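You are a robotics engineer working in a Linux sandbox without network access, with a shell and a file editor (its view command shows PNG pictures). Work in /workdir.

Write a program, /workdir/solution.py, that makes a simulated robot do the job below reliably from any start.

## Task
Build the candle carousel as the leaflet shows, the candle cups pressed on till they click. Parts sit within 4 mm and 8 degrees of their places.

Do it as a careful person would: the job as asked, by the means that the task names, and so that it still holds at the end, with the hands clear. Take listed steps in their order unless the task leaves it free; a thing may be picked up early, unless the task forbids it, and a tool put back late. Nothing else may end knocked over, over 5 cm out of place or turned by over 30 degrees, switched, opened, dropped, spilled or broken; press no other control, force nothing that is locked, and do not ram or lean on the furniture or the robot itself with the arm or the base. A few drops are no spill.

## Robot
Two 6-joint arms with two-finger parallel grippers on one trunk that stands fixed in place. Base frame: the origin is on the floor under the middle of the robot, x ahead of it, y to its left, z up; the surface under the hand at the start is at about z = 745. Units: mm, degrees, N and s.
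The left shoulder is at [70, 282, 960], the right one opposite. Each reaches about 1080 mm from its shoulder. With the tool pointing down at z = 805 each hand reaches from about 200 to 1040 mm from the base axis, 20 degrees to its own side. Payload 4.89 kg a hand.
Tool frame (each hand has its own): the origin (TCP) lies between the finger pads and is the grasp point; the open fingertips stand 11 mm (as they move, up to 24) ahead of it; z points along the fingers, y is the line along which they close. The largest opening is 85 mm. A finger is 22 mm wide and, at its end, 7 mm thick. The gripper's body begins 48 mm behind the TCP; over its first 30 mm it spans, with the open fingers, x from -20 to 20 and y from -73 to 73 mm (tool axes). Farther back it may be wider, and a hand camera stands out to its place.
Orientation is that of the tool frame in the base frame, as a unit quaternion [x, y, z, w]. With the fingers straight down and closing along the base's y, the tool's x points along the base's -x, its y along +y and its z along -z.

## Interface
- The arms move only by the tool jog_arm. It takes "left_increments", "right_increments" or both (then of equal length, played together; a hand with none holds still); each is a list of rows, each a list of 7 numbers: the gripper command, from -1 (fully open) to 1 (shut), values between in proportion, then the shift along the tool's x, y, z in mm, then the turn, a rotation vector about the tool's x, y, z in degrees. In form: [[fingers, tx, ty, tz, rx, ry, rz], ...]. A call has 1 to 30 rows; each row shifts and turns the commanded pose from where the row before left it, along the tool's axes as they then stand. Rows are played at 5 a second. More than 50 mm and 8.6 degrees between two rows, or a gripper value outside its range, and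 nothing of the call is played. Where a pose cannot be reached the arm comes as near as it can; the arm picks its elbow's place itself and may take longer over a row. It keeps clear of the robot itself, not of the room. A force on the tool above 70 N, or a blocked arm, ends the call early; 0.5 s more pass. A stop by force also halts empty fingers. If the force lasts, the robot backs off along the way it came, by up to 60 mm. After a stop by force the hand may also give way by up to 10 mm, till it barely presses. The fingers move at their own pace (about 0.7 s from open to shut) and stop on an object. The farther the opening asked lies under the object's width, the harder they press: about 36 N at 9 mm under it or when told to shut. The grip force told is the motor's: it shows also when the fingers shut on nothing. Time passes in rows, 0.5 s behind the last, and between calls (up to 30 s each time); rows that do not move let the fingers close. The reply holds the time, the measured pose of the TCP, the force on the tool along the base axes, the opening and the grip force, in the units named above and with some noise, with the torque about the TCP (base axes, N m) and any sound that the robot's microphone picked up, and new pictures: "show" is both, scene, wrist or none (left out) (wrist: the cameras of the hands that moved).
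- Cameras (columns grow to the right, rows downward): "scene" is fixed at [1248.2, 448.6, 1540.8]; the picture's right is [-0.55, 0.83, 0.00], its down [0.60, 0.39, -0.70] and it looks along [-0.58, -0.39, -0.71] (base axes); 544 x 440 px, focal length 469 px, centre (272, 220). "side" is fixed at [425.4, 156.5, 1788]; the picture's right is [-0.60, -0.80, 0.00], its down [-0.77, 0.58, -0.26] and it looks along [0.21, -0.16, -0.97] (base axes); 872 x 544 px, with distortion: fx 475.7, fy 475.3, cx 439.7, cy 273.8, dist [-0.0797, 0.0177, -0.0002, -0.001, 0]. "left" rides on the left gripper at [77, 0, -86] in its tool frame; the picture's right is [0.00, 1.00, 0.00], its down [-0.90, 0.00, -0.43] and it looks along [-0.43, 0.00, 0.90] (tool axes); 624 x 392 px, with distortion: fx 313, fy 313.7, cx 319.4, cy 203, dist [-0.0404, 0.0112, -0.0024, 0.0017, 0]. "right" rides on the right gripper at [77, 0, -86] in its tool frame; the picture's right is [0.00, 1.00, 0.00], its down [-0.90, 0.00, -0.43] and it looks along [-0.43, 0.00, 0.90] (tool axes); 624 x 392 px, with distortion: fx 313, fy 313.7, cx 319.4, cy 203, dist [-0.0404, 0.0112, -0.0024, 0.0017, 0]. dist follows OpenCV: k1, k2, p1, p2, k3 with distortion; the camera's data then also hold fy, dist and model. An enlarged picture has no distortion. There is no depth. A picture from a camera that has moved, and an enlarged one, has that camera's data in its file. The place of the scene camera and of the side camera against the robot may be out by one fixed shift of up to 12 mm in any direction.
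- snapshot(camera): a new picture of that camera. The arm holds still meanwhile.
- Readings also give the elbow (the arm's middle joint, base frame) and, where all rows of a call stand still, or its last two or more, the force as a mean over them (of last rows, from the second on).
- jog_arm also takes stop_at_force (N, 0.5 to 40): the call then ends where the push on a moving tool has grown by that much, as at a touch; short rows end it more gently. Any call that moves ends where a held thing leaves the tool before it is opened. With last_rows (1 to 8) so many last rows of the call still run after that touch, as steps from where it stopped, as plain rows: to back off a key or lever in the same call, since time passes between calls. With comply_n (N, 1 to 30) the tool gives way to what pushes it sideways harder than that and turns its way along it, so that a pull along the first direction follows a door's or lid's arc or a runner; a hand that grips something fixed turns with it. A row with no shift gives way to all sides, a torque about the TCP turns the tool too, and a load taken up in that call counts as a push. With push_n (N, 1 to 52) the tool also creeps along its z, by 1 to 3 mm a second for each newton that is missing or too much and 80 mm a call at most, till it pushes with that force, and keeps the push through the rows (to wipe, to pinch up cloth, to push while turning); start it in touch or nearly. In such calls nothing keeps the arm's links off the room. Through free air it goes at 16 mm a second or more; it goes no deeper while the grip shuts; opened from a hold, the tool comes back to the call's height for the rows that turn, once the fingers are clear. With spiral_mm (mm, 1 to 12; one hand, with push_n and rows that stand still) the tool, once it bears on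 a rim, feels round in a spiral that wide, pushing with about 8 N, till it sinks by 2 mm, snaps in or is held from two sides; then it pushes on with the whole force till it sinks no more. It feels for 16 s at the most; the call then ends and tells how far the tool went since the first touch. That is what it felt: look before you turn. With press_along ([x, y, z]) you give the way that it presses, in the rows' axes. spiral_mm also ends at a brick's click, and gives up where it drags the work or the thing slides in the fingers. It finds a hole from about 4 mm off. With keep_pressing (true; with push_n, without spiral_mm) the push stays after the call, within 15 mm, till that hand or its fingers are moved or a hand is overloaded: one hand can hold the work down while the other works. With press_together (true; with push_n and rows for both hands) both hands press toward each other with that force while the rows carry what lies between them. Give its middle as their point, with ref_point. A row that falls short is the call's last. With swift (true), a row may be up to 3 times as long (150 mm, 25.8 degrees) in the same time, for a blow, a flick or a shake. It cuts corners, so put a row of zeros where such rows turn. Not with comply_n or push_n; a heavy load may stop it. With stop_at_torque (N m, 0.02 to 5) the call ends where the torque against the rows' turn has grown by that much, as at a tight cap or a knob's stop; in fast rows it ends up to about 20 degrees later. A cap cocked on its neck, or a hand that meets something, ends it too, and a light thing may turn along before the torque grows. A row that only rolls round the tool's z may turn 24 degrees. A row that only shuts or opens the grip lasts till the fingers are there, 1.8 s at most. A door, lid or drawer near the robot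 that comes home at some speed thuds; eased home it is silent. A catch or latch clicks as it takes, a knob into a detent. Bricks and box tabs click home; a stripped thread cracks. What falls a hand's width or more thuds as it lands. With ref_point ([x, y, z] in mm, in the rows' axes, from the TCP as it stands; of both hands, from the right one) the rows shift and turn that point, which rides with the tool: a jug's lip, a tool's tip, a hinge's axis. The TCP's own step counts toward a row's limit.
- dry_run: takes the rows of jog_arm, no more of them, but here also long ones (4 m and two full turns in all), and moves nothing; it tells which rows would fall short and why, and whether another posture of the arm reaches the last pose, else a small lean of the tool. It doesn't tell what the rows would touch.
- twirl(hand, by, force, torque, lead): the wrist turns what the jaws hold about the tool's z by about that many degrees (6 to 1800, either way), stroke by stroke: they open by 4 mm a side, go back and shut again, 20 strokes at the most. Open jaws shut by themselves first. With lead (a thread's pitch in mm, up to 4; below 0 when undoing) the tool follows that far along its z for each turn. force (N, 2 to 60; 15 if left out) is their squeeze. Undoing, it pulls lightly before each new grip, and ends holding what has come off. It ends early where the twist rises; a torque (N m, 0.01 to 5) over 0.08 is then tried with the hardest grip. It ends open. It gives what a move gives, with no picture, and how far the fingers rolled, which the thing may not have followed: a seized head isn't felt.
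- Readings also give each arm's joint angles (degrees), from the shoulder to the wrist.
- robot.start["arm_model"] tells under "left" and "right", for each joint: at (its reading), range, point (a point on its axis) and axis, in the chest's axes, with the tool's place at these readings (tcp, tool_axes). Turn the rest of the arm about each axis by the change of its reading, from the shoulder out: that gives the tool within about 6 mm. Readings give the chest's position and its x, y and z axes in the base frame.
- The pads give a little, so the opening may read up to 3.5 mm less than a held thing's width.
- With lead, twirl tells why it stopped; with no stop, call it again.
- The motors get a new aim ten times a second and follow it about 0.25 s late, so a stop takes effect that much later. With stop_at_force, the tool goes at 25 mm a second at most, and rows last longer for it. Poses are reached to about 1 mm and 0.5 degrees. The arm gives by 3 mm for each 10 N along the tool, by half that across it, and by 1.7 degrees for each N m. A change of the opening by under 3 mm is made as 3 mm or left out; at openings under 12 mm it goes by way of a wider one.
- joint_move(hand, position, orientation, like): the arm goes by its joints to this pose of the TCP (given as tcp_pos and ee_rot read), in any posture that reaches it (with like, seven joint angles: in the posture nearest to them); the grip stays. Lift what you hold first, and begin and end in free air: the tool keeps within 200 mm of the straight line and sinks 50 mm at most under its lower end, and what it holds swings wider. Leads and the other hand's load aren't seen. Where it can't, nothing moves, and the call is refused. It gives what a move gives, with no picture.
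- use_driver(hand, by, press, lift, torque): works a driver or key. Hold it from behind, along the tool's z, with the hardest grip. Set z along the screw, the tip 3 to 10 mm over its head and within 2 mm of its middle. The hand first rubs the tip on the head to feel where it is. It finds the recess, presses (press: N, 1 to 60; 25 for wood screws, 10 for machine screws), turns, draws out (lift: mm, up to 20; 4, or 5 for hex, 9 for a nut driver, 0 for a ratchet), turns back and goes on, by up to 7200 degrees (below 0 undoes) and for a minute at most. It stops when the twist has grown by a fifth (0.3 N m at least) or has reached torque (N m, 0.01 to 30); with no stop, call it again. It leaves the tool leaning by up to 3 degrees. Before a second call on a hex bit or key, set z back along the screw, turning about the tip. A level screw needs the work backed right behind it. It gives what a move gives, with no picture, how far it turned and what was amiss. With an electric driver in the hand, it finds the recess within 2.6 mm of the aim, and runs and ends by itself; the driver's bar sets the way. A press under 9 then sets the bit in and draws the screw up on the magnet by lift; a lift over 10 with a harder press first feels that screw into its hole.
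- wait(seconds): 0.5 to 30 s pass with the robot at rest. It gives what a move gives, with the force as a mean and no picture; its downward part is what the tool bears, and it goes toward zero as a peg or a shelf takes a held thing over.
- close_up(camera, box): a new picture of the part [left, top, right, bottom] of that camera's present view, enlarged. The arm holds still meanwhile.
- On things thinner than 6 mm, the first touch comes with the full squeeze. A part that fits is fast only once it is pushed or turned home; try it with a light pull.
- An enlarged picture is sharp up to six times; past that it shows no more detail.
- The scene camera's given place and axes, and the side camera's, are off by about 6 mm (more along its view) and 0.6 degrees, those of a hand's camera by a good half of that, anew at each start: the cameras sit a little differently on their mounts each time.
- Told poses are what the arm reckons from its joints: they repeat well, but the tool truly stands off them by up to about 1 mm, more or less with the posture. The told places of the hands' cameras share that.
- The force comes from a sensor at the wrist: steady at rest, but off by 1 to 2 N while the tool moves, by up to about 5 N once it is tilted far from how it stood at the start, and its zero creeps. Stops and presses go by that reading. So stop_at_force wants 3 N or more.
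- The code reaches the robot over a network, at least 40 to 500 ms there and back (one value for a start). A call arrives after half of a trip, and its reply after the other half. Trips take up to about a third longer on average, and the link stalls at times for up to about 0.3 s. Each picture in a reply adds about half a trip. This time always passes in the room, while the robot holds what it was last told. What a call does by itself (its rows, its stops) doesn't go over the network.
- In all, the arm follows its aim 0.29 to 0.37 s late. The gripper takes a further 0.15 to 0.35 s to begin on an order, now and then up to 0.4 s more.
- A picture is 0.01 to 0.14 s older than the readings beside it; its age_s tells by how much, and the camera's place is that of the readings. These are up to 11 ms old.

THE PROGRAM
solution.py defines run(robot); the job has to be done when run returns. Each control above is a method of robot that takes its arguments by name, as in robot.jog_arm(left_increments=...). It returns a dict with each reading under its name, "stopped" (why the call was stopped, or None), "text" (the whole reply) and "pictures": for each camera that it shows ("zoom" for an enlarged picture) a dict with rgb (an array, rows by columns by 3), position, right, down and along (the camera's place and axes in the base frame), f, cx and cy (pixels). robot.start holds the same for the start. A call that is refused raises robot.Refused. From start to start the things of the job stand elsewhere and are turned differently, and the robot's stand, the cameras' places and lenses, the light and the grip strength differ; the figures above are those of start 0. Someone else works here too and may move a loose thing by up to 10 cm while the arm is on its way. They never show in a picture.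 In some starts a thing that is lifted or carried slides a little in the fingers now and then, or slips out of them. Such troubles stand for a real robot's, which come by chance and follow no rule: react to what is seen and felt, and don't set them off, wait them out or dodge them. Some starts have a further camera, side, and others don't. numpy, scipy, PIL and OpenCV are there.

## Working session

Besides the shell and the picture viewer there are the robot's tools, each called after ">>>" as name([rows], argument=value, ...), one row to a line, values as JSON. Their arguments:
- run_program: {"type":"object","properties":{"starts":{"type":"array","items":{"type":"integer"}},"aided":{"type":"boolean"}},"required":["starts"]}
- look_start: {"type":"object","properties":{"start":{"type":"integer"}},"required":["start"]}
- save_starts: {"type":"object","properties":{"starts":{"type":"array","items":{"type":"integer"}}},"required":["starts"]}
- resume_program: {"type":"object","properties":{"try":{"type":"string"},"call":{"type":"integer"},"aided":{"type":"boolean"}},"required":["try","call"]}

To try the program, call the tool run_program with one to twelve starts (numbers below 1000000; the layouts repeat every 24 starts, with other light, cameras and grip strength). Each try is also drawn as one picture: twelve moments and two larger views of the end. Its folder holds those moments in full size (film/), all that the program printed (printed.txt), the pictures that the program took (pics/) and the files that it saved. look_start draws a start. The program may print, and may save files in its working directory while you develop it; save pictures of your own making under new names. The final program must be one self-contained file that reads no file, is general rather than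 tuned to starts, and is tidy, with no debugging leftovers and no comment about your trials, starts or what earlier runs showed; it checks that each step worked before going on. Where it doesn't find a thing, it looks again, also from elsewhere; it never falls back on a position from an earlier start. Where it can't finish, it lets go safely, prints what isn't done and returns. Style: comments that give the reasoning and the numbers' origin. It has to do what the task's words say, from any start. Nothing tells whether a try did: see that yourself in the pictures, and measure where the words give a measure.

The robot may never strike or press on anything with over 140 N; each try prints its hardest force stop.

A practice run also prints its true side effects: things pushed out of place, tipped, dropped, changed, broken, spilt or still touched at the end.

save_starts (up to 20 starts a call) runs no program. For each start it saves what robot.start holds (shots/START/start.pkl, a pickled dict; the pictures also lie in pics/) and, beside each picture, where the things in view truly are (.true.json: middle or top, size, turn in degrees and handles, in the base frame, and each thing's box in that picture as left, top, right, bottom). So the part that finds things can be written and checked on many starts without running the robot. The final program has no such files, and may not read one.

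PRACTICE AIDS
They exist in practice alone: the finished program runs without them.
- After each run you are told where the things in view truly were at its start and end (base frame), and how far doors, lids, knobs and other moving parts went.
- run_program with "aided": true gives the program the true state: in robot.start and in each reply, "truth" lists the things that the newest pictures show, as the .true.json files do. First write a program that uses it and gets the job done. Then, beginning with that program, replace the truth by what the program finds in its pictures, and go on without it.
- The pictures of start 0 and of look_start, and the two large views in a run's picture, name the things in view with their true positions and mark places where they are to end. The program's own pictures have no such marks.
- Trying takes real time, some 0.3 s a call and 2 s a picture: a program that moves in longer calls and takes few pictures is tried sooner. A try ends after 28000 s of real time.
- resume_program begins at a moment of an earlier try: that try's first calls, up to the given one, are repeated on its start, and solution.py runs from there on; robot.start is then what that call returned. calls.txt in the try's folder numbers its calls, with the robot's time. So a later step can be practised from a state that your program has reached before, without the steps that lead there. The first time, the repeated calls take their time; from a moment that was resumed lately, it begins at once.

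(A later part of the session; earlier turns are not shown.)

```bash
cd /workdir; cat src/e_arm.py; cat dev/trace.py; cat dev/x10.py
```

```text
# ---------------------------------------------------------------------------------------------
# One arm with its gripper and camera.
# ---------------------------------------------------------------------------------------------

BALL = 60.0  # the radius of the balls that stand for the arm's links: that of the forearm's housings


class Kinematics:
    """One arm's joint angles for tool poses, in closed form, from the robot's own arm model.

    The arm swings about an upright axis; shoulder, elbow and first wrist joint work in one
    upright plane; the last two wrist axes cross in the wrist's centre. Only the posture that the
    arm starts in (elbow up, wrist not flipped) is used.
    """

    def __init__(self, model, chest):
        joints = [0, 1, 3, 4, 5, 6]
        self.at = np.array(model["at"])[joints]
        self.limits = np.array(model["range"])[joints]
        p = move(chest, np.array(model["point"])[joints])
        a = np.array(model["axis"])[joints] @ chest[:3, :3].T
        tool = chest @ pose(np.array(model["tool_axes"]).T, model["tcp"])
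        wrist = p[5] + np.dot(p[4] - p[5], a[5]) * a[5]
        self.shoulder = np.array([p[0, 0], p[0, 1], p[1, 2]])
        self.hand = norm(tool[:3, 3] - wrist)
        self.aside = np.dot(wrist - p[0], a[1])
        self.upper = norm(np.cross(p[2] - p[1], a[1]))
        self.fore = norm(np.cross(p[3] - p[2], a[1]))
        self.link = abs(np.dot(wrist - p[3], a[4]))
        self.signs = np.array([np.sign(a[0, 2]), 1, 1, 1, np.sign(np.dot(a[4], np.cross(a[1], Z))),
                               -np.sign(np.dot(a[5], tool[:3, 2]))])
        self.zero = np.zeros(6)
        self.zero = self.at - self.solve(tool[None])[0][0]

    def solve(self, tools):
        """Joint angles (nan where out of reach) and the centres of balls that cover forearm and wrist."""
        z, x = tools[:, :3, 2], tools[:, :3, 0]
        wrist = tools[:, :3, 3] - self.hand * z
        v = wrist - self.shoulder
        v[norm(v[:, :2]) < 260] = np.nan  # Nearer than this, the arm has to swing too fast to follow.
        with np.errstate(invalid="ignore"):
            azimuth = heading(v) - np.degrees(np.arcsin(self.aside / norm(v[:, :2])))
            out, side = ring(1, azimuth), ring(1, azimuth + 90)
            link = unit(np.cross(z, side))
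            joint = wrist - self.link * link
            r, h = np.sum((joint - self.shoulder) * out, 1), joint[:, 2] - self.shoulder[2]
            bend = np.arccos((r * r + h * h - self.upper ** 2 - self.fore ** 2) / (2 * self.upper * self.fore))
        lean = np.arctan2(r, h) - np.arctan2(self.fore * np.sin(bend), self.upper + self.fore * np.cos(bend))
        pitch = np.arctan2(link[:, 2], np.sum(link * out, 1))
        yaw = np.arcsin(np.clip(np.sum(z * side, 1), -1, 1))
        roll = np.arctan2(np.sum(np.cross(link, x) * z, 1), -np.sum(link * x, 1))
        q = np.column_stack([azimuth, np.degrees([lean, bend, lean + bend + pitch, yaw, roll]).T])
        q = q * self.signs + self.zero
        q[:, 5] = wrap(q[:, 5])
        # The forearm runs 127 mm to one side of the wrist, and so 7 mm short of the shoulder's plane.
        outer = -np.sign(self.aside) * side
        elbow = self.shoulder + self.upper * (np.sin(lean)[:, None] * out + np.cos(lean)[:, None] * Z) - 7 * outer
        balls = [elbow + k * (joint + 127 * outer - elbow) for k in np.linspace(0, 1, 9)]
        balls += [joint + 65 * outer, joint, wrist - 50 * link, wrist]
        return q, np.stack(balls, 1)

    def usable(self, q):
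        """Inside the joints' ranges, with the elbow not quite stretched and the wrist not folded."""
        with np.errstate(invalid="ignore"):
            return (np.all((q > self.limits[:, 0] + 3) & (q < self.limits[:, 1] - 3), 1) & (q[:, 2] > 12)
                    & (q[:, 3] > 5) & (np.abs(q[:, 4] - 90) < 72))

    def glide(self, a, b):
        """A straight move in small steps, without a. The last joint turns evenly, so it stays in its range."""
        first, last = self.solve(np.array([a, b]))[0][:, 5]
        turning = abs(last - first) + angle_between(a[:3, 2], b[:3, 2])
        run = b[:3, 3] - a[:3, 3]
        count = int(np.ceil(max(norm(run) / 13, np.nan_to_num(turning) / 3.5, 1)))
        parts = np.arange(1, count + 1) / count
        path = np.array([pose((swing(a[:3, 2], a[:3, 2] + k * (b[:3, 2] - a[:3, 2])) @ a)[:3, :3], a[:3, 3] + k * run)
                         for k in parts])
        rolls = self.signs[5] * (self.solve(path)[0][:, 5] - first - parts * (last - first))
        return [t @ turn(Z, roll) for t, roll in zip(path, np.nan_to_num(rolls))]


DOWN = pose(np.diag([-1.0, 1.0, -1.0]))  # fingers down, the camera on the robot's side
# The hand camera in the tool's frame, as the robot's description gives it.
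CAMERA = pose(np.column_stack([Y, np.cross(unit([-0.431, 0, 0.902]), Y), unit([-0.431, 0, 0.902])]), [77, 0, -86])


def between(a, b, step=40.0, angle=8.0):
    """The poses of a straight, evenly turning move from a to b, without a."""
    spin = rotvec(b[:3, :3] @ a[:3, :3].T)
    run = b[:3, 3] - a[:3, 3]
    n = int(max(1, np.ceil(norm(run) / step), np.ceil(np.degrees(norm(spin)) / angle)))
    return [pose(cv2.Rodrigues(spin * k / n)[0] @ a[:3, :3], a[:3, 3] + run * k / n) for k in range(1, n + 1)]


def thinned(start, path, stride):
    """As few of a path's poses as keep each row within `stride` mm and 8.3 degrees (the robot allows 50 and 8.6)."""
    rows = [start]
    for here, ahead in zip(path, path[1:]):
        step = offset(ahead, rows[-1])
        if norm(step[:3]) > stride or np.degrees(norm(step[3:])) > 8.3:
            rows += between(rows[-1], here, stride, 8.3)
    return rows[1:] + between(rows[-1], path[-1], stride, 8.3)


def leaning(azimuth, tilt, yaw):
    """The tool pointing down, turned by `yaw` and then tipped by `tilt` toward a compass direction."""
    return turn(ring(1, azimuth - 90), tilt) @ turn(Z, yaw) @ DOWN


def zoom_box(camera, lens, points, margin=1.15):
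    """The part of a camera's picture that holds these points; at least a sixth, which is still sharp."""
    q = move(inv(camera), points)
    uv = [lens["cx"], lens["cy"]] + lens["f"] * q[:, :2] / np.maximum(q[:, 2:], 1)
    size = np.array(lens["rgb"].shape[1::-1], float)
    low, high = np.clip(uv.min(0), 0, size), np.clip(uv.max(0), 0, size)
    half = size / 2 * np.clip(np.max(margin * (high - low) / size), 1 / 6, 1)
    middle = np.clip((low + high) / 2, half, size - half)
    return [int(round(v)) for v in (*(middle - half), *(middle + half))]


class Setback(Exception):
    """Something went otherwise than planned. near: where a part may have gone astray."""

    def __init__(self, text, near=None):
        super().__init__(text)
        self.near = near


class Arm:
    def __init__(self, robot, name):
        self.robot, self.name = robot, name
        start = robot.start
        chest = pose(np.array(start["chest axes"]).T, start["chest position"])
        self.kin = Kinematics(start["arm_model"][name], chest)
        self.lens = start["pictures"][name]
        self.mount = np.eye(4)  # how the camera truly sits, against how it is told to
        self.bias = np.zeros(3)  # added to this arm's told places, so that both arms agree on where things are
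        self.tint = np.zeros(3)
        self.read(start)
        self.aim, self.doubt = self.at, np.ones(2)
        self.asked = self.opening
        self.held = None  # the thing in the fingers, and its pose in the tool's frame
        self.grasp = None  # the grasp that it was taken with
        self.narrowest = 0.0  # Shut farther than this, the fingers no longer have that grasp.
        self.rest = self.at  # where the tool waits while the other arm is at work
        self.balked = []  # tool poses that it has failed to get to
        self.berth = 0.0  # further room to leave round the links, once they have met something
        self.way_out = None  # while the hand is in among things: the pose in free air that it can go straight to

    def read(self, reply):
        def value(key):
            return np.array(reply[f"{self.name}_{key}"], float)
        self.at = pose(Rotation.from_quat(value("ee_rot")).as_matrix(), value("tcp_pos") + self.bias)
        self.force = value("force")
        self.opening = float(value("grip_width"))
        self.stopped = reply.get("stopped")
        self.text = reply.get("text", "")

    def jog(self, path, opening=None, **options):
        """Plays a list of tool poses, one to a row. Tells whether the tool got to the end."""
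        if opening is not None:
            self.asked = opening
        grip = float(np.clip(1 - self.asked / 42.5, -1, 1))
        for first in range(0, len(path), 30):
            poses = [self.aim, *path[first:first + 30]]
            steps = [inv(a) @ b for a, b in zip(poses, poses[1:])]
            rows = [[grip, *s[:3, 3].tolist(), *np.degrees(rotvec(s)).tolist()] for s in steps]
            self.read(self.robot.jog_arm(**{f"{self.name}_increments": rows}, **options))
            self.track(poses[0], poses[-1])
            if self.held and ("left the tool" in self.text or self.opening < self.narrowest):
                self.slipped()
            if self.stopped and "blocked" in self.text:
                self.berth += 10
                raise Setback(f"the {self.name} arm has met something")
            if self.stopped or norm(offset(self.at, poses[-1])[:3]) > 8:
                return False
        return True

    def slipped(self):
        """Finds out whether the load has gone, or has only twisted in the fingers and needs a new grasp."""
        held, self.held = self.held, None
        self.grip(0)
        if self.opening < 1:
            raise Setback(f"a {held[0].kind} has slipped out of the fingers", self.at[:3, 3])
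        self.held, self.narrowest, held[0].regrasp = held, 1.0, True
        raise Setback(f"a {held[0].kind} has twisted in the fingers")

    def track(self, begun, sent):
        """Keeps the pose that the robot is commanded to, from which the next rows count.

        The arm settles up to 0.5 mm and 0.25 degrees off that pose, so each reading is only
        averaged in. After a touch the robot keeps to the rows' line; after any other stop it starts
        anew from the measured pose.
        """
        run = sent[:3, 3] - begun[:3, 3]
        if self.stopped and "row's line" in self.text:
            sent = shift(np.dot(self.at[:3, 3] - sent[:3, 3], unit(run)) * unit(run)) @ sent
            self.doubt[1] += np.degrees(norm(offset(sent, begun)[3:])) ** 2  # The turn was cut short too.
        elif self.stopped or "out of reach" in self.text:
            self.aim, self.doubt = self.at, np.array([0.3, 0.3])
            return
        # Variances in units of a reading's own. A doubt about the axes grows into one about the place.
        self.doubt += [0.05 + self.doubt[1] * (norm(run) / 100) ** 2, 0.02]
        gain = self.doubt / (self.doubt + 1)
        self.aim, self.doubt = nudged(sent, offset(self.at, sent) * np.repeat(gain, 3), sent[:3, 3]), gain

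    def go(self, goal, step=40.0, **options):
        return self.jog(between(self.aim, goal, step), **options)

    def creep(self, goal, force=8.0, step=5.0):
        """A slow move that ends at a touch. Tells whether the tool got to the goal."""
        return self.go(goal, step, stop_at_force=force)

    def withdraw(self):
        """Leaves a tight place the way that was found to be free."""
        goal, self.way_out = self.way_out, None
        if goal is not None and not (self.creep(goal, 15) or self.creep(goal, 25)):
            self.way_out = goal
            raise Setback("the hand is caught on its way out")

    def grip(self, opening):
        """Opens or shuts the fingers and waits for them."""
        self.jog([self.aim] * 3, opening)

    def shyness(self, tools):
        """The cost of going for poses that are much like failed ones. After three failures they are given up."""
        failures = np.zeros(len(tools))
        for t in self.balked:
            failures += norm(move_each(tools, PALM.corners) - move(t, PALM.corners)).max(1) < 60
        return np.where(failures < 3, failures ** 2, np.inf)

    def camera(self, tool):
        return tool @ CAMERA @ self.mount

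    def look(self, points=None):
        """A picture of these points, or of all that the camera sees."""
        width, height = self.lens["rgb"].shape[1::-1]
        area = [0, 0, width, height] if points is None else zoom_box(self.camera(self.at), self.lens, points)
        picture = self.robot.close_up(camera=self.name, box=area)["pictures"]["zoom"]
        view = View({**picture, "position": picture["position"] + self.bias}, self.mount)
        view.tool = view.told @ inv(CAMERA)  # told with more digits than the tool's own reading
        view.tint = self.tint
        view.blockers = [(fingers(round(self.opening)), view.tool)]
        if self.held:
            view.blockers.append((self.held[0].shape, view.tool @ self.held[1]))
        return view
# ---- development tracing (not part of the final program)
import pickle, time, traceback, resource
np.set_printoptions(precision=1,suppress=True,linewidth=200)
LOG=open('log.txt','w');T0=time.time();CLOCK=[0];DEPTH=[0];NV=[0]
def log(*a): print('%5.0f %4.0f'%(CLOCK[0],time.process_time()),' '*DEPTH[0],*a,file=LOG,flush=True)
def P(t): return f"{t[:3,3]}{np.degrees(rotvec(t))}"
def D(a,b): return offset(a,b)*[1,1,1,57.3,57.3,57.3]
def N(p): return f"{p.kind}{p.centre.round().astype(int)}t{angle_between(p.pose[:3,2],Z):.0f}"
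def packv(v): return dict(jpg=cv2.imencode('.jpg',v.rgb,[cv2.IMWRITE_JPEG_QUALITY,95])[1],camera=v.camera,told=v.told,f=v.f,centre=v.centre,tool=v.tool,tint=v.tint,opening=getattr(v,'opening',0),held=getattr(v,'held',None))
def state(job):
    r=job.room;ix={id(p):k for k,p in enumerate(r.parts)}
    return dict(mat=r.mat,leaflet=r.leaflet.corners,clutter=r.clutter,parts=[(p.kind,p.pose,ix.get(id(p.parent)),p.seat) for p in r.parts],
        arms=[dict(name=a.name,at=a.at,aim=a.aim,mount=a.mount,bias=a.bias,tint=a.tint,opening=a.opening,asked=a.asked,ready=a in job.ready,active=a is job.active,way_out=a.way_out,
        held=a.held and (a.held[0].kind,a.held[1],a.grasp.width,a.grasp.opening,a.held[0].pose)) for a in job.arms],regrasp=bool(job.active and job.active.held and job.active.held[0].regrasp))
def dump(tag,job,views=(),**k):
    NV[0]+=1;pickle.dump(dict(tag=tag,state=state(job),views=[packv(v) for v in views],**k),open('d%03d_%s.pkl'%(NV[0],tag),'wb'));return 'd%03d'%NV[0]
def patch(cls,name):
    def deco(f):
        old=getattr(cls,name)
        def new(*a,**k): return f(old,*a,**k)
        setattr(cls,name,new)
    return deco
def nest(cls,name,desc=lambda *a,**k:''):
    @patch(cls,name)
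    def _(old,*a,**k):
        log('>',name,desc(*a,**k));DEPTH[0]+=1
        try: return old(*a,**k)
        except (Setback,Impasse) as e:
            if not getattr(e,'told',0): e.told=1;log('!!',type(e).__name__,e)
            raise
        finally: DEPTH[0]-=1
NCALL=[0]
@patch(Arm,'read')
def _(old,a,reply):
    old(a,reply);CLOCK[0]=reply.get('clock',0)
    extra=[l[:110] for l in a.text.split('\n') if not l.startswith(('left_','right_','chest','clock','left joints','right joints','stops so','hardest','head pan')) and l.strip() and 'as was asked' not in l]
    if extra and CLOCK[0]>0: log('   TEXT',' / '.join(extra))
@patch(Arm,'look')
def _(old,a,points=None):
    v=old(a,points);v.opening=a.opening;v.held=a.held and (a.held[0].kind,a.held[1]);return v
@patch(Arm,'creep')
def _(old,a,goal,force=8.,step=5.):
    r=old(a,goal,force,step)
    if not r or step<5: log('creep',force,r,'off',D(a.at,goal),'F',a.force,'w',a.opening)
    return r
@patch(Arm,'go')
def _(old,a,goal,step=40.,**k):
    r=old(a,goal,step,**k)
    if step<5 and not k: log('go',r,'off',D(a.at,goal)[:3],'F',a.force,'w',a.opening)
    return r
@patch(Bench,'travel')
def _(old,j,arm,goal,opening=None):
    r=old(j,arm,goal,opening)
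    if not r: log('no route',arm.name,P(arm.aim),'->',P(goal),dump('route',j,goal=goal,opening=opening))
    return r
@patch(Bench,'views_of')
def _(old,j,arm,points,count,*a,**k):
    r=old(j,arm,points,count,*a,**k)
    if len(r)<count: log('views',len(r),'of',count)
    return r
@patch(Bench,'calibrate')
def _(old,j,arm):
    old(j,arm);log('calibrated',arm.name,arm in j.ready,P(arm.mount),'bias',arm.bias,'base',P(j.base.pose))
@patch(Bench,'review')
def _(old,j,views,low,high,doubted=None):
    before={p:(N(p),p.pose) for p in j.loose()};d=dump('review',j,views,low=low,high=high,doubted=doubted and j.room.parts.index(doubted));old(j,views,low,high,doubted)
    log('review',d,len(views),'gone',[v[0] for p,v in before.items() if p not in j.room.parts],'new',[N(p) for p in j.room.parts if p not in before and not p.parent and p is not j.base],
        'moved',[(N(p),D(p.pose,v[1]).round().tolist()) for p,v in before.items() if p in j.room.parts and np.max(np.abs(D(p.pose,v[1]))/[1,1,1,2,2,2])>2.5],'missing',j.missing())
@patch(Bench,'follow')
def _(old,j,thing,views,reach=3.):
    t=thing.pose;r=old(j,thing,views,reach)
    log('follow',thing.kind,r,D(thing.pose,t),'yaw %.0f'%heading((inv(j.base.pose)@thing.pose)[:3,0]),'' if r else dump('follow',j,views,thing=j.room.parts.index(thing)));return r
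_sits=Bench.sits
def sits_(kind,t,seat):
    r=_sits(kind,t,seat)
    if norm(t[:3,3]-seat[:3,3])<15: log('sits',kind,r,P(inv(seat)@t))
    return r
Bench.sits=staticmethod(sits_)
@patch(Job,'check_hold')
def _(old,j,arm,*a):
    h=arm.held[1];v=old(j,arm,*a);w=View.__new__(View);w.__dict__={**v.__dict__,'blockers':v.blockers[:1]};p=arm.held[0]
    log('hold',D(arm.held[1],h),'sup %.2f'%support(p.shape,v.tool@arm.held[1],[w],slack=.35),'w',arm.opening,dump('hold',j,[v],was=h));return v
_plan=plan_move
def plan_move(room,part,options,handicaps,targets,*more):
    t=time.process_time();r=_plan(room,part,options,handicaps,targets,*more)
    if r:
        g=r[1].grasp;log('plan',N(part),r[0].name,'ROUGH'*g.rough,'close',inv(g.hold)[:3,1],'dir',inv(g.hold)[:3,2],'cost %.1f'%g.cost,'tip',move(inv(g.hold),[0,0,fingertip(g.width)]),'w %.1f'%g.width,g.opening,'tilts %.0f %.0f'%tuple(angle_between(s.tool[:3,2],-Z) for s in r[1:]),'target',r[2].target,'of',len(targets),'%.1fs'%(time.process_time()-t))
    else: log('NO PLAN',N(part),len(targets),'%.1fs'%(time.process_time()-t))
    return r
_shove=plan_shove
def plan_shove(room,arms,part,random):
    t=time.process_time();p=_shove(room,arms,part,random)
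    log('shove plan',p and (p[0].name,move(p[1],fingertip(0)*Z)-part.centre,p[1][:3,2],p[3]),'%.1fs'%(time.process_time()-t));return p
@patch(Bench,'with_side_views')
def _(old,j,part,views):
    r=old(j,part,views)
    if part.kind in FLIPS:
        b=j.room.blockers(part);log('odds',N(part),'%.1f'%way_up_odds(part.kind,part.pose,views,b),'-> %.1f (%d more)'%(way_up_odds(part.kind,part.pose,r,b),len(r)-len(views)) if len(r)>len(views) else '',true_of(part),dump('side',j,r,thing=j.room.parts.index(part)) if len(r)>len(views) else '')
    return r
TRUTH=[[]]
def true_of(part):
    c=[o for o in TRUTH[0] if part.kind in o['name'] and 'centre' in o and norm(np.array(o['centre'])-part.centre)<20]
    return ' '.join('TRUE %s tilt %s'%(o['centre'],o.get('tilt')) for o in c)
nest(Job,'fetch',lambda j,k:k+' '+dump('fetch',j)+' call %d'%NCALL[0]);nest(Job,'insert',lambda j,a:a.name+' '+dump('insert',j)+' call %d'%NCALL[0]);nest(Job,'put_down',lambda j,a:dump('put',j)+' call %d'%NCALL[0])
nest(Job,'shove',lambda j,p:N(p)+' '+dump('shove',j));nest(Job,'recover',lambda j,s:str(s));nest(Bench,'inspect');nest(Bench,'search',lambda j,k:k);nest(Bench,'scan',lambda j,p,r,d=None:f'{p} {r}');nest(Bench,'get_bearings');nest(Bench,'find_base');nest(Job,'finish')
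@patch(Bench,'verify')
def _(old,j,part):
    r=old(j,part);log('verified' if r else 'NOT VERIFIED',N(part),true_of(part));return r
class Counting:
    def __init__(s,r): s.r=r;s.start=r.start;s.Refused=r.Refused
    def __getattr__(s,k):
        f=getattr(s.r,k)
        def g(*a,**kw):
            NCALL[0]+=1;r=f(*a,**kw)
            if r.get('truth'): TRUTH[0]=r['truth']
            return r
        return g
_run=run
def run(robot):
    pickle.dump({k:v for k,v in robot.start.items() if k in ('arm_model','chest position','chest axes')},open('start.pkl','wb'))
    try: _run(Counting(robot))
    except Exception: log(traceback.format_exc());print(traceback.format_exc()[-600:])
    log('END real %.0f'%(time.time()-T0),'MB',resource.getrusage(resource.RUSAGE_SELF).ru_maxrss//1024)
# practice only: true place of the base at each step of letting go of a cup
def where(arm,tag):
    arm.look(move(arm.at,np.array(corners((-15,15),(-15,15),(0,30)))))
    log('AT',tag,[(o['name'],o.get('centre'),o.get('tilt')) for o in TRUTH[0] if 'vane' not in o['name']][:4],'tcp',arm.at[:3,3],'aim',arm.aim[:3,3],'F',arm.force,'w',arm.opening)
def let_go_(self,arm,stance):
    where(arm,'pressed')
    if arm.force[2] > 3:
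        arm.go(shift(GIVE * (arm.force[2] - 1.5) * Z) @ arm.aim)
    where(arm,'eased')
    (part, hold), arm.held = arm.held, None
    part.pose, part.tries = arm.at @ hold, 0
    self.room.parts.append(part)
    arm.grip(stance.grasp.opening)
    where(arm,'opened')
    arm.way_out = shift(stance.retreat) @ arm.aim
    arm.withdraw()
    where(arm,'left')
Job.let_go=let_go_
@patch(Job,'fetch')
def _(old,j,kind):
    if kind!='cup': raise Impasse('practice ends')
    old(j,kind)
```

```bash
cd /workdir; cat src/j_bench.py
```

```text
# ---------------------------------------------------------------------------------------------
# Looking round the bench, and keeping the room's model true to it.
# ---------------------------------------------------------------------------------------------

# In the leaflet's order: what each kind goes on, its seats there, and how far it slides to get home.
SEATS = {"cup": ("base", [shift(ring(PIN_CIRCLE, a, BASE_TOP)) for a in (0, 120, 240)], 6),
         "spindle": ("base", [shift(BASE_TOP * Z)], BUSH_TOP - BASE_TOP),
         "turntable": ("spindle", [shift(COLLAR_TOP * Z) @ turn(Z, 60)], 140 - COLLAR_TOP),
         "tree": ("turntable", [shift(ring(PEG_CIRCLE, a, 6)) for a in (0, 120, 240)], 9),
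         "candle": ("cup", [shift(9 * Z)], 12),
         "hub": ("spindle", [shift(122 * Z) @ turn(Z, 30)], 18),
         "vane": ("hub", [turn(Z, a) @ shift([TAB_CIRCLE, 0, 6]) for a in range(0, 360, 60)], 12),
         "finial": ("hub", [shift(24 * Z)], 8)}
WORKTOP = np.array([(-195, -530), (260, 500)])  # where parts can lie within reach, in the mat's frame


class Impasse(Exception):
    """The job cannot be finished."""


def seat_pose(kind, parent, seat):
    return parent.pose @ SEATS[kind][1][seat]


def first_sight(robot, arms):
    """The mat's pose from the first pictures; failing that, from new ones with the hands higher and tipped outward."""
    pictures = robot.start["pictures"]
    for _ in range(3):
        views = {name: whole_view(picture) for name, picture in pictures.items()}
        mat = find_mat(list(views.values()))
        if mat is not None:
            return fit(MAT + BASE.placed(BASE_ON_MAT), mat, [views[arm.name] for arm in arms],
                       belief((10, 10, 1), (0.1, 0.1, 1.5)), 15)
        for arm in arms:
            arm.go(shift(40 * Z) @ arm.aim @ turn(Y, -8))
            arm.rest = arm.at
        pictures = {name: robot.snapshot(camera=name)["pictures"][name] for name in pictures}
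    raise Impasse("the mat with the kit is nowhere to be seen")


class Bench:
    """Only one arm is out over the mat at a time; the other one waits, drawn back."""

    def __init__(self, robot):
        self.arms = [Arm(robot, name) for name in ("left", "right")]
        self.room = Room(self.arms, first_sight(robot, self.arms))
        self.base = self.room.base
        self.ready, self.active = [], None  # the arms whose cameras are calibrated, and the one that is out
        self.random = np.random.default_rng(2)

    # Getting about

    def travel(self, arm, goal, opening=None):
        """Takes the tool through free air to the goal. Tells whether there was a way.

        The fingers are set only there: where the way begins, the spindle may still stand between their links.
        """
        arm.withdraw()
        start, path = arm.aim, self.room.route(arm, goal)
        if path and not arm.jog(path):
            row = int(np.argmin([norm(t[:3, 3] - arm.at[:3, 3]) for t in path]))
            arm.way_out = [start, start, *path][row]  # two rows back along the way it came
            arm.balked.append(goal)
            raise Setback(f"the {arm.name} arm was stopped on its way", arm.at[:3, 3])
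        if path and opening not in (None, arm.asked):
            arm.grip(opening)
        return bool(path)

    def enter(self, arm, tool, way, height, opening=None):
        """Goes to free air along `way` from a tool pose, and from there in to that height over it."""
        self.use(arm)
        arm.balked.append(tool)  # until it has got there
        if not self.travel(arm, shift(way) @ tool, opening):
            raise Setback(f"the {arm.name} arm finds no way")
        arm.way_out = arm.aim
        if norm(way) > height and not arm.creep(shift(height * unit(way)) @ tool):
            raise Setback("something is in the hand's way", tool[:3, 3])
        arm.balked.pop()

    def park(self, arm):
        toward = heading(self.room.mat[:3, 3] - arm.kin.shoulder)
        for reach, part, height in itertools.product((370, 430, 500), (0.3, 0.6, 1), (1080, 1020)):
            place = arm.kin.shoulder * [1, 1, 0] + ring(reach, part * toward, height)
            if self.travel(arm, shift(place) @ leaning(0, 0, part * toward), 0):
                break
        arm.rest = arm.at

    def use(self, arm):
        if self.active not in (None, arm):
            self.park(self.active)
        self.active = arm

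    def arm_for(self, point, loyalty=80.0):
        """The nearer arm; the one that is out stays at work unless it is that much farther off."""
        if self.active and self.active.held:
            return self.active
        return min(self.ready, key=lambda arm: norm(point - arm.kin.shoulder) - loyalty * (arm is self.active))

    def views_of(self, arm, points, count, but=(), turns=None, **options):
        """Pictures of these points from different sides."""
        self.use(arm)
        arm.withdraw()
        toward = heading(points.mean(0) - arm.kin.shoulder)
        turns = turns or [leaning(toward, tilt, toward) for tilt in (10, 0, 30)]
        tools = self.room.outlooks(arm, points, turns, count, but, **options)
        tools.sort(key=lambda tool: norm(tool[:3, 3] - arm.aim[:3, 3]))
        return [arm.look(points) for tool in tools if self.travel(arm, tool)]

    def with_side_views(self, part, views):
        """These views, and as many more from the side as it takes to be sure which way up a part is."""
        arm, blockers = self.arm_for(part.centre), self.room.blockers(part)
        toward = heading(part.centre - arm.kin.shoulder)
        for yaws in ((0, 120, -120), (60, -60, 180)):
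            if part.kind not in FLIPS or abs(way_up_odds(part.kind, part.pose, views, blockers)) > 3:
                break
            turns = [leaning(toward + yaw, tilt, toward + yaw) for yaw, tilt in corners(yaws, (25, 0))]
            views = views + self.views_of(arm, part.outline(6), 2, [part], turns, across=part.pose[:3, 2])
        return views

    # Getting started

    def feel(self, arm, base):
        """The base's pose with its height as a fingertip finds it, and how sure that height is.

        Pictures alone leave a doubt of about 1 mm between the base's height and the camera's.
        """
        toward = heading(base[:3, 3] - arm.kin.shoulder)
        tool = shift(base[:3, 3] + ring(-40, toward, BASE_TOP + fingertip(0))) @ leaning(0, 0, toward)
        way, gap = self.room.shaft(arm, shift(15 * Z) @ tool, Z, 0, self.room.things())
        if gap >= TIGHTEST:
            self.enter(arm, tool, way + 15 * Z, 5, 0)
            if not arm.creep(shift(-5 * Z) @ tool, 3, 1) and abs(arm.at[2, 3] - tool[2, 3]) < 3:
                return shift((arm.at[2, 3] - tool[2, 3]) * Z) @ base, 0.1
        return base, 3

    def calibrate(self, arm):
        """Learns how a hand's camera sits, with the hand turned and tipped every way over the base."""
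        toward, views = heading(self.base.centre - arm.kin.shoulder), []
        for tilt, roll in ((30, 0), (10, 90), (15, 170), (0, 0), (10, -90), (30, -110)):
            views += self.views_of(arm, self.base.outline(9), 1, [self.base], [leaning(toward, tilt, toward - roll)])
        if len(views) < 3:
            return
        mount, base = fit_mount(self.base.pose, 3, views)
        if support(BASE, base, views) < 0.55:
            self.find_base(views)
            return
        mount, base = fit_mount(*self.feel(arm, base), views)
        if not self.ready:
            self.base.pose = base
            self.room.lay_out(shift((base[2, 3] - self.room.mat[2, 3]) * Z) @ self.room.mat)
        arm.mount, arm.tint = mount, mat_tint(views, self.room.mat, self.room.blockers())
        if norm(self.base.pose[:3, 3] - base[:3, 3]) < 3:  # Any more than that, and the base has been moved.
            arm.bias = self.base.pose[:3, 3] - base[:3, 3]
        else:
            self.base.pose = base
        self.ready.append(arm)

    def get_bearings(self):
        for arm in self.arms:
            self.park(arm)
        for arm in self.arms * 2:
            if arm not in self.ready and norm(self.base.centre - arm.kin.shoulder) < 1060:
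                self.calibrate(arm)
        if not self.ready:
            raise Impasse("no hand camera gets a clear view of the base")
        mat = self.room.mat
        behind = move(mat, corners(np.linspace(180, 400, 3), np.linspace(-300, 300, 5), (0, 220)))
        for arm in self.ready[::-1]:
            toward = heading(behind.mean(0) - arm.kin.shoulder)
            turns = [leaning(toward, tilt, heading(mat[:3, 0])) for tilt in (30, 15)]
            leaflet = find_leaflet(self.views_of(arm, behind, 3, turns=turns, distances=(450, 550)), mat)
            if leaflet:
                self.room.leaflet = leaflet
                break
        views = self.sweep()
        whole = join([MAT] + [shape.placed(t) for shape, t in FIXTURES])
        self.room.lay_out(fit(whole, mat, views, belief((5, 5, 0.02), (0.01, 0.01, 1)), 8, [(BASE, self.base.pose)]))
        # The spindle has too little colour to be found by it, so its holder is the first place to look.
        self.room.parts.append(Thing("spindle", SHAPES["spindle"], self.room.mat @ FIXTURES[-1][1]))
        self.review(views, *WORKTOP, self.room.parts[-1])
        if not self.missing().get("spindle"):
            self.room.clutter = SHAPES["candle"].high[2] + 6

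    # Loose parts

    def loose(self, kind=None):
        return [p for p in self.room.parts if p is not self.base and not p.parent and kind in (None, p.kind)]

    def missing(self):
        """How many of each kind are unaccounted for."""
        known = [p.kind for p in self.room.parts] + [arm.held[0].kind for arm in self.arms if arm.held]
        return {kind: n - known.count(kind) for kind, n in KIT.items() if n > known.count(kind)}

    def sweep(self, jitter=0.0):
        """Pictures of the whole worktop, two of each of twelve overlapping tiles."""
        mat, views = self.room.mat, []
        tile = np.array(corners(np.linspace(-85, 85, 4), np.linspace(-140, 140, 4), (0, 30)))
        tiles = [move(mat, tile + [x, y, 0] + jitter * self.random.uniform(-1, 1, 3) * [1, 1, 0])
                 for y in (-390, -140, 110, 360) for x in (-130, 10, 150)]
        for arm in sorted(self.ready, key=lambda arm: arm is not self.active):
            for points in tiles:
                if self.arm_for(points.mean(0), 0) is arm:
                    toward = heading(points.mean(0) - arm.kin.shoulder)
                    turns = [leaning(toward, tilt, heading(mat[:3, 0])) for tilt in (0, 15, 30)]
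                    views += self.views_of(arm, points, 2, turns=turns, distances=(300, 380))
        return views

    def review(self, views, low, high, doubted=None):
        """Brings the loose parts up to date with the views, and looks for missing ones in a box of the mat's frame.

        A part is struck off if its colour has gone; the doubted one is unless its edges are confirmed too.
        """
        loose = self.loose()
        finder = Finder(self.room, views, loose)
        for part in loose:
            best = finder.best_views(part.centre)
            clear = [view for view in best if view.sees(part.outline(), finder.known).mean() > 0.8]
            if len(clear) >= 2 or part is doubted:
                seen = max(finder.sightings([(part.kind, part.pose)], best), key=lambda s: s.score)
                if seen:
                    part.pose = seen.pose
                elif part is doubted or finder.judge(part.kind, part.pose, clear).colour < 0.15:
                    self.room.strike(part)
        if self.missing():
            found = Finder(self.room, views).find(self.missing(), low, high)
            self.room.parts += [Thing(seen.kind, SHAPES[seen.kind], seen.pose) for seen in found]
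        for part in self.loose():
            self.adopt(part)

    def scan(self, point, radius, doubted=None):
        """Looks over the worktop round a point."""
        local = move(inv(self.room.mat), point)
        middle = np.clip(local[:2], *WORKTOP)
        low, high = np.clip([middle - radius, middle + radius], *WORKTOP)
        points = move(self.room.mat, corners(*np.linspace(low, high, 3).T, (0, np.clip(local[2], 20, 150))))
        self.review(self.views_of(self.arm_for(point), points, 3), low, high, doubted)

    def search(self, kind):
        """Looks for a missing part all over the worktop, and then closely wherever its colour shows."""
        views = self.sweep(40)
        self.review(views, *WORKTOP)
        if kind == "spindle":  # Upright in its holder or in the bush, it shows no colour of its own.
            for t in (self.room.fixtures[-1].pose, seat_pose(kind, self.base, 0)):
                if kind in self.missing():
                    self.room.parts.append(Thing(kind, SHAPES[kind], t))
                    self.scan(self.room.parts[-1].centre, 40, self.room.parts[-1])
        for seed in list(itertools.islice(Finder(self.room, views).seeds(TELLING_PAINT[kind], *WORKTOP), 5)):
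            if kind in self.missing():
                self.scan(seed, 25 + 1.5 * SHAPES[kind].radius)

    # The carousel

    def free_seats(self, kind):
        on, seats, _ = SEATS[kind]
        return [(parent, seat) for parent in self.room.parts for seat in range(len(seats))
                if parent.kind == on and (parent.parent or parent is self.base)
                and not any((p.kind, p.parent, p.seat) == (kind, parent, seat) for p in self.room.parts)]

    def mount(self, part, parent, seat):
        """Enters a part as being in its seat. Only a disc keeps the turn that it was seen to have."""
        part.parent, part.seat = parent, seat
        if part.kind not in PEG_PERIOD:
            self.room.set_pose(part, seat_pose(part.kind, parent, seat))

    @staticmethod
    def sits(kind, t, seat):
        """Whether a part at this pose is home, well within the 4 mm and 8 degrees asked for.

        A disc that is level at the right height can only be on the spindle, whose own place is harder to measure.
        """
        miss = inv(seat) @ t
        askew = np.degrees(norm(rotvec(miss))) if kind == "vane" else angle_between(miss[:3, 2], Z)
        return abs(miss[2, 3]) < 2.2 and norm(miss[:2, 3]) < (10 if kind in PEG_PERIOD else 3.5) and askew < 6.5

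    def adopt(self, part):
        """A loose part that is seen in a free seat belongs to the carousel."""
        for parent, seat in self.free_seats(part.kind):
            if self.sits(part.kind, part.pose, seat_pose(part.kind, parent, seat)):
                self.mount(part, parent, seat)

    def follow(self, thing, views, reach=3.0):
        """Measures anew where a piece of the carousel is: the base slides, the spindle leans and the discs spin."""
        fixed = [p for p in self.room.parts if p.parent is thing and "spindle" not in (p.kind, thing.kind)]
        shape = join([thing.shape] + [p.shape.placed(inv(thing.pose) @ p.pose) for p in fixed])
        blockers = self.room.blockers(thing, *fixed)
        guess, prior = thing.pose, belief((3, 3, 0.02), (0.01, 0.01, 3))
        if thing.parent:
            guess, prior = seat_pose(thing.kind, thing.parent, thing.seat), belief((2, 2, 0.4), (1, 1, 3))
            guess = guess @ turn(Z, heading((inv(guess) @ thing.pose)[:3, 0]))
        starts = [thing.pose]
        if thing.kind == "spindle":  # With 1.1 degrees of play in the bush, its tip can sway by its own width.
            starts += [guess @ turn(ring(1, a), 1.1) for a in range(0, 360, 60)]
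        t = max((fit(shape, guess, views, prior, reach, blockers, np.zeros(3), start) for start in starts),
                key=lambda t: support(shape, t, views, blockers))
        if thing.kind in PEG_PERIOD or reach > 3:
            half = 180 if fixed else PEG_PERIOD.get(thing.kind, 120) // 2
            spin = max(range(-half, half, 3),
                       key=lambda a: support(shape, t @ turn(Z, a), views[:2], blockers, 1.2) - abs(a) / 5000)
            t = fit(shape, guess @ turn(Z, spin), views, prior, 2, blockers, np.zeros(3), t @ turn(Z, spin))
        if support(shape, t, views, blockers) < 0.45:
            return False
        if thing.kind == "spindle":  # The discs on it are measured better by themselves.
            thing.pose = t
        else:
            self.room.set_pose(thing, t)
        return True

    def find_base(self, views):
        """Finds the base by its colour after it has been moved, by up to 100 mm or a little more."""
        steps = np.arange(-126, 127, 6)
        poses = np.array([shift(self.room.mat[:3, :2] @ xy) for xy in corners(steps, steps)]) @ self.base.pose
        finder = Finder(self.room, views, [p for p in self.room.parts if p is self.base or p.parent])
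        before = self.base.pose
        self.room.set_pose(self.base, poses[finder.colour(BASE, poses, views)[0].argmax()])
        if not self.follow(self.base, views, 8):
            self.room.set_pose(self.base, before)

    def seated(self, part, views):
        """Whether the views show a part in its seat."""
        if part.kind in ("spindle", *PEG_PERIOD):
            self.follow(part, views)
        seen = Finder(self.room, views, [part]).refine(part.kind, part.pose, views, 2)
        return seen.edges > 0.4 and self.sits(part.kind, seen.pose, seat_pose(part.kind, part.parent, part.seat))

    def verify(self, part):
        """Looks closely at a part that ought to be in its seat. If it is not, it counts as loose or as missing."""
        parent, arm, views = part.parent, self.arm_for(part.centre), []
        both = part.outline(12) if parent is self.base else np.vstack([part.outline(), parent.outline()])
        for points, count, but in ((both, 2, [part, parent]), (part.outline(15), 3, [part])):
            views += self.views_of(arm, points, count, but)
            self.follow(parent, views)
            if self.seated(part, self.with_side_views(part, views)):
                return True
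        part.parent = part.seat = None
        self.scan(part.centre, 60, part)
        return part.parent is not None

    def inspect(self):
        """Goes over the whole carousel. Tells whether all its parts are still in their seats."""
        built = [p for p in self.room.parts if p.parent]
        points = np.vstack([p.outline() for p in [self.base, *built]])
        views = self.views_of(self.arm_for(self.base.centre), points, 4, [self.base, *built])
        if not self.follow(self.base, views):
            self.find_base(views)
        for disc in (p for p in built if p.kind in PEG_PERIOD):
            self.follow(disc, views)
        # From the top down: what bears a seated part is in its own seat, though little of it may show.
        # A cup that has clicked stays on.
        sound = True
        for part in sorted(built, key=lambda p: -list(SEATS).index(p.kind)):
            if part.kind != "cup" and not any(p.parent is part for p in self.room.parts):
                sound &= self.seated(part, views) or self.verify(part)
        return sound
```

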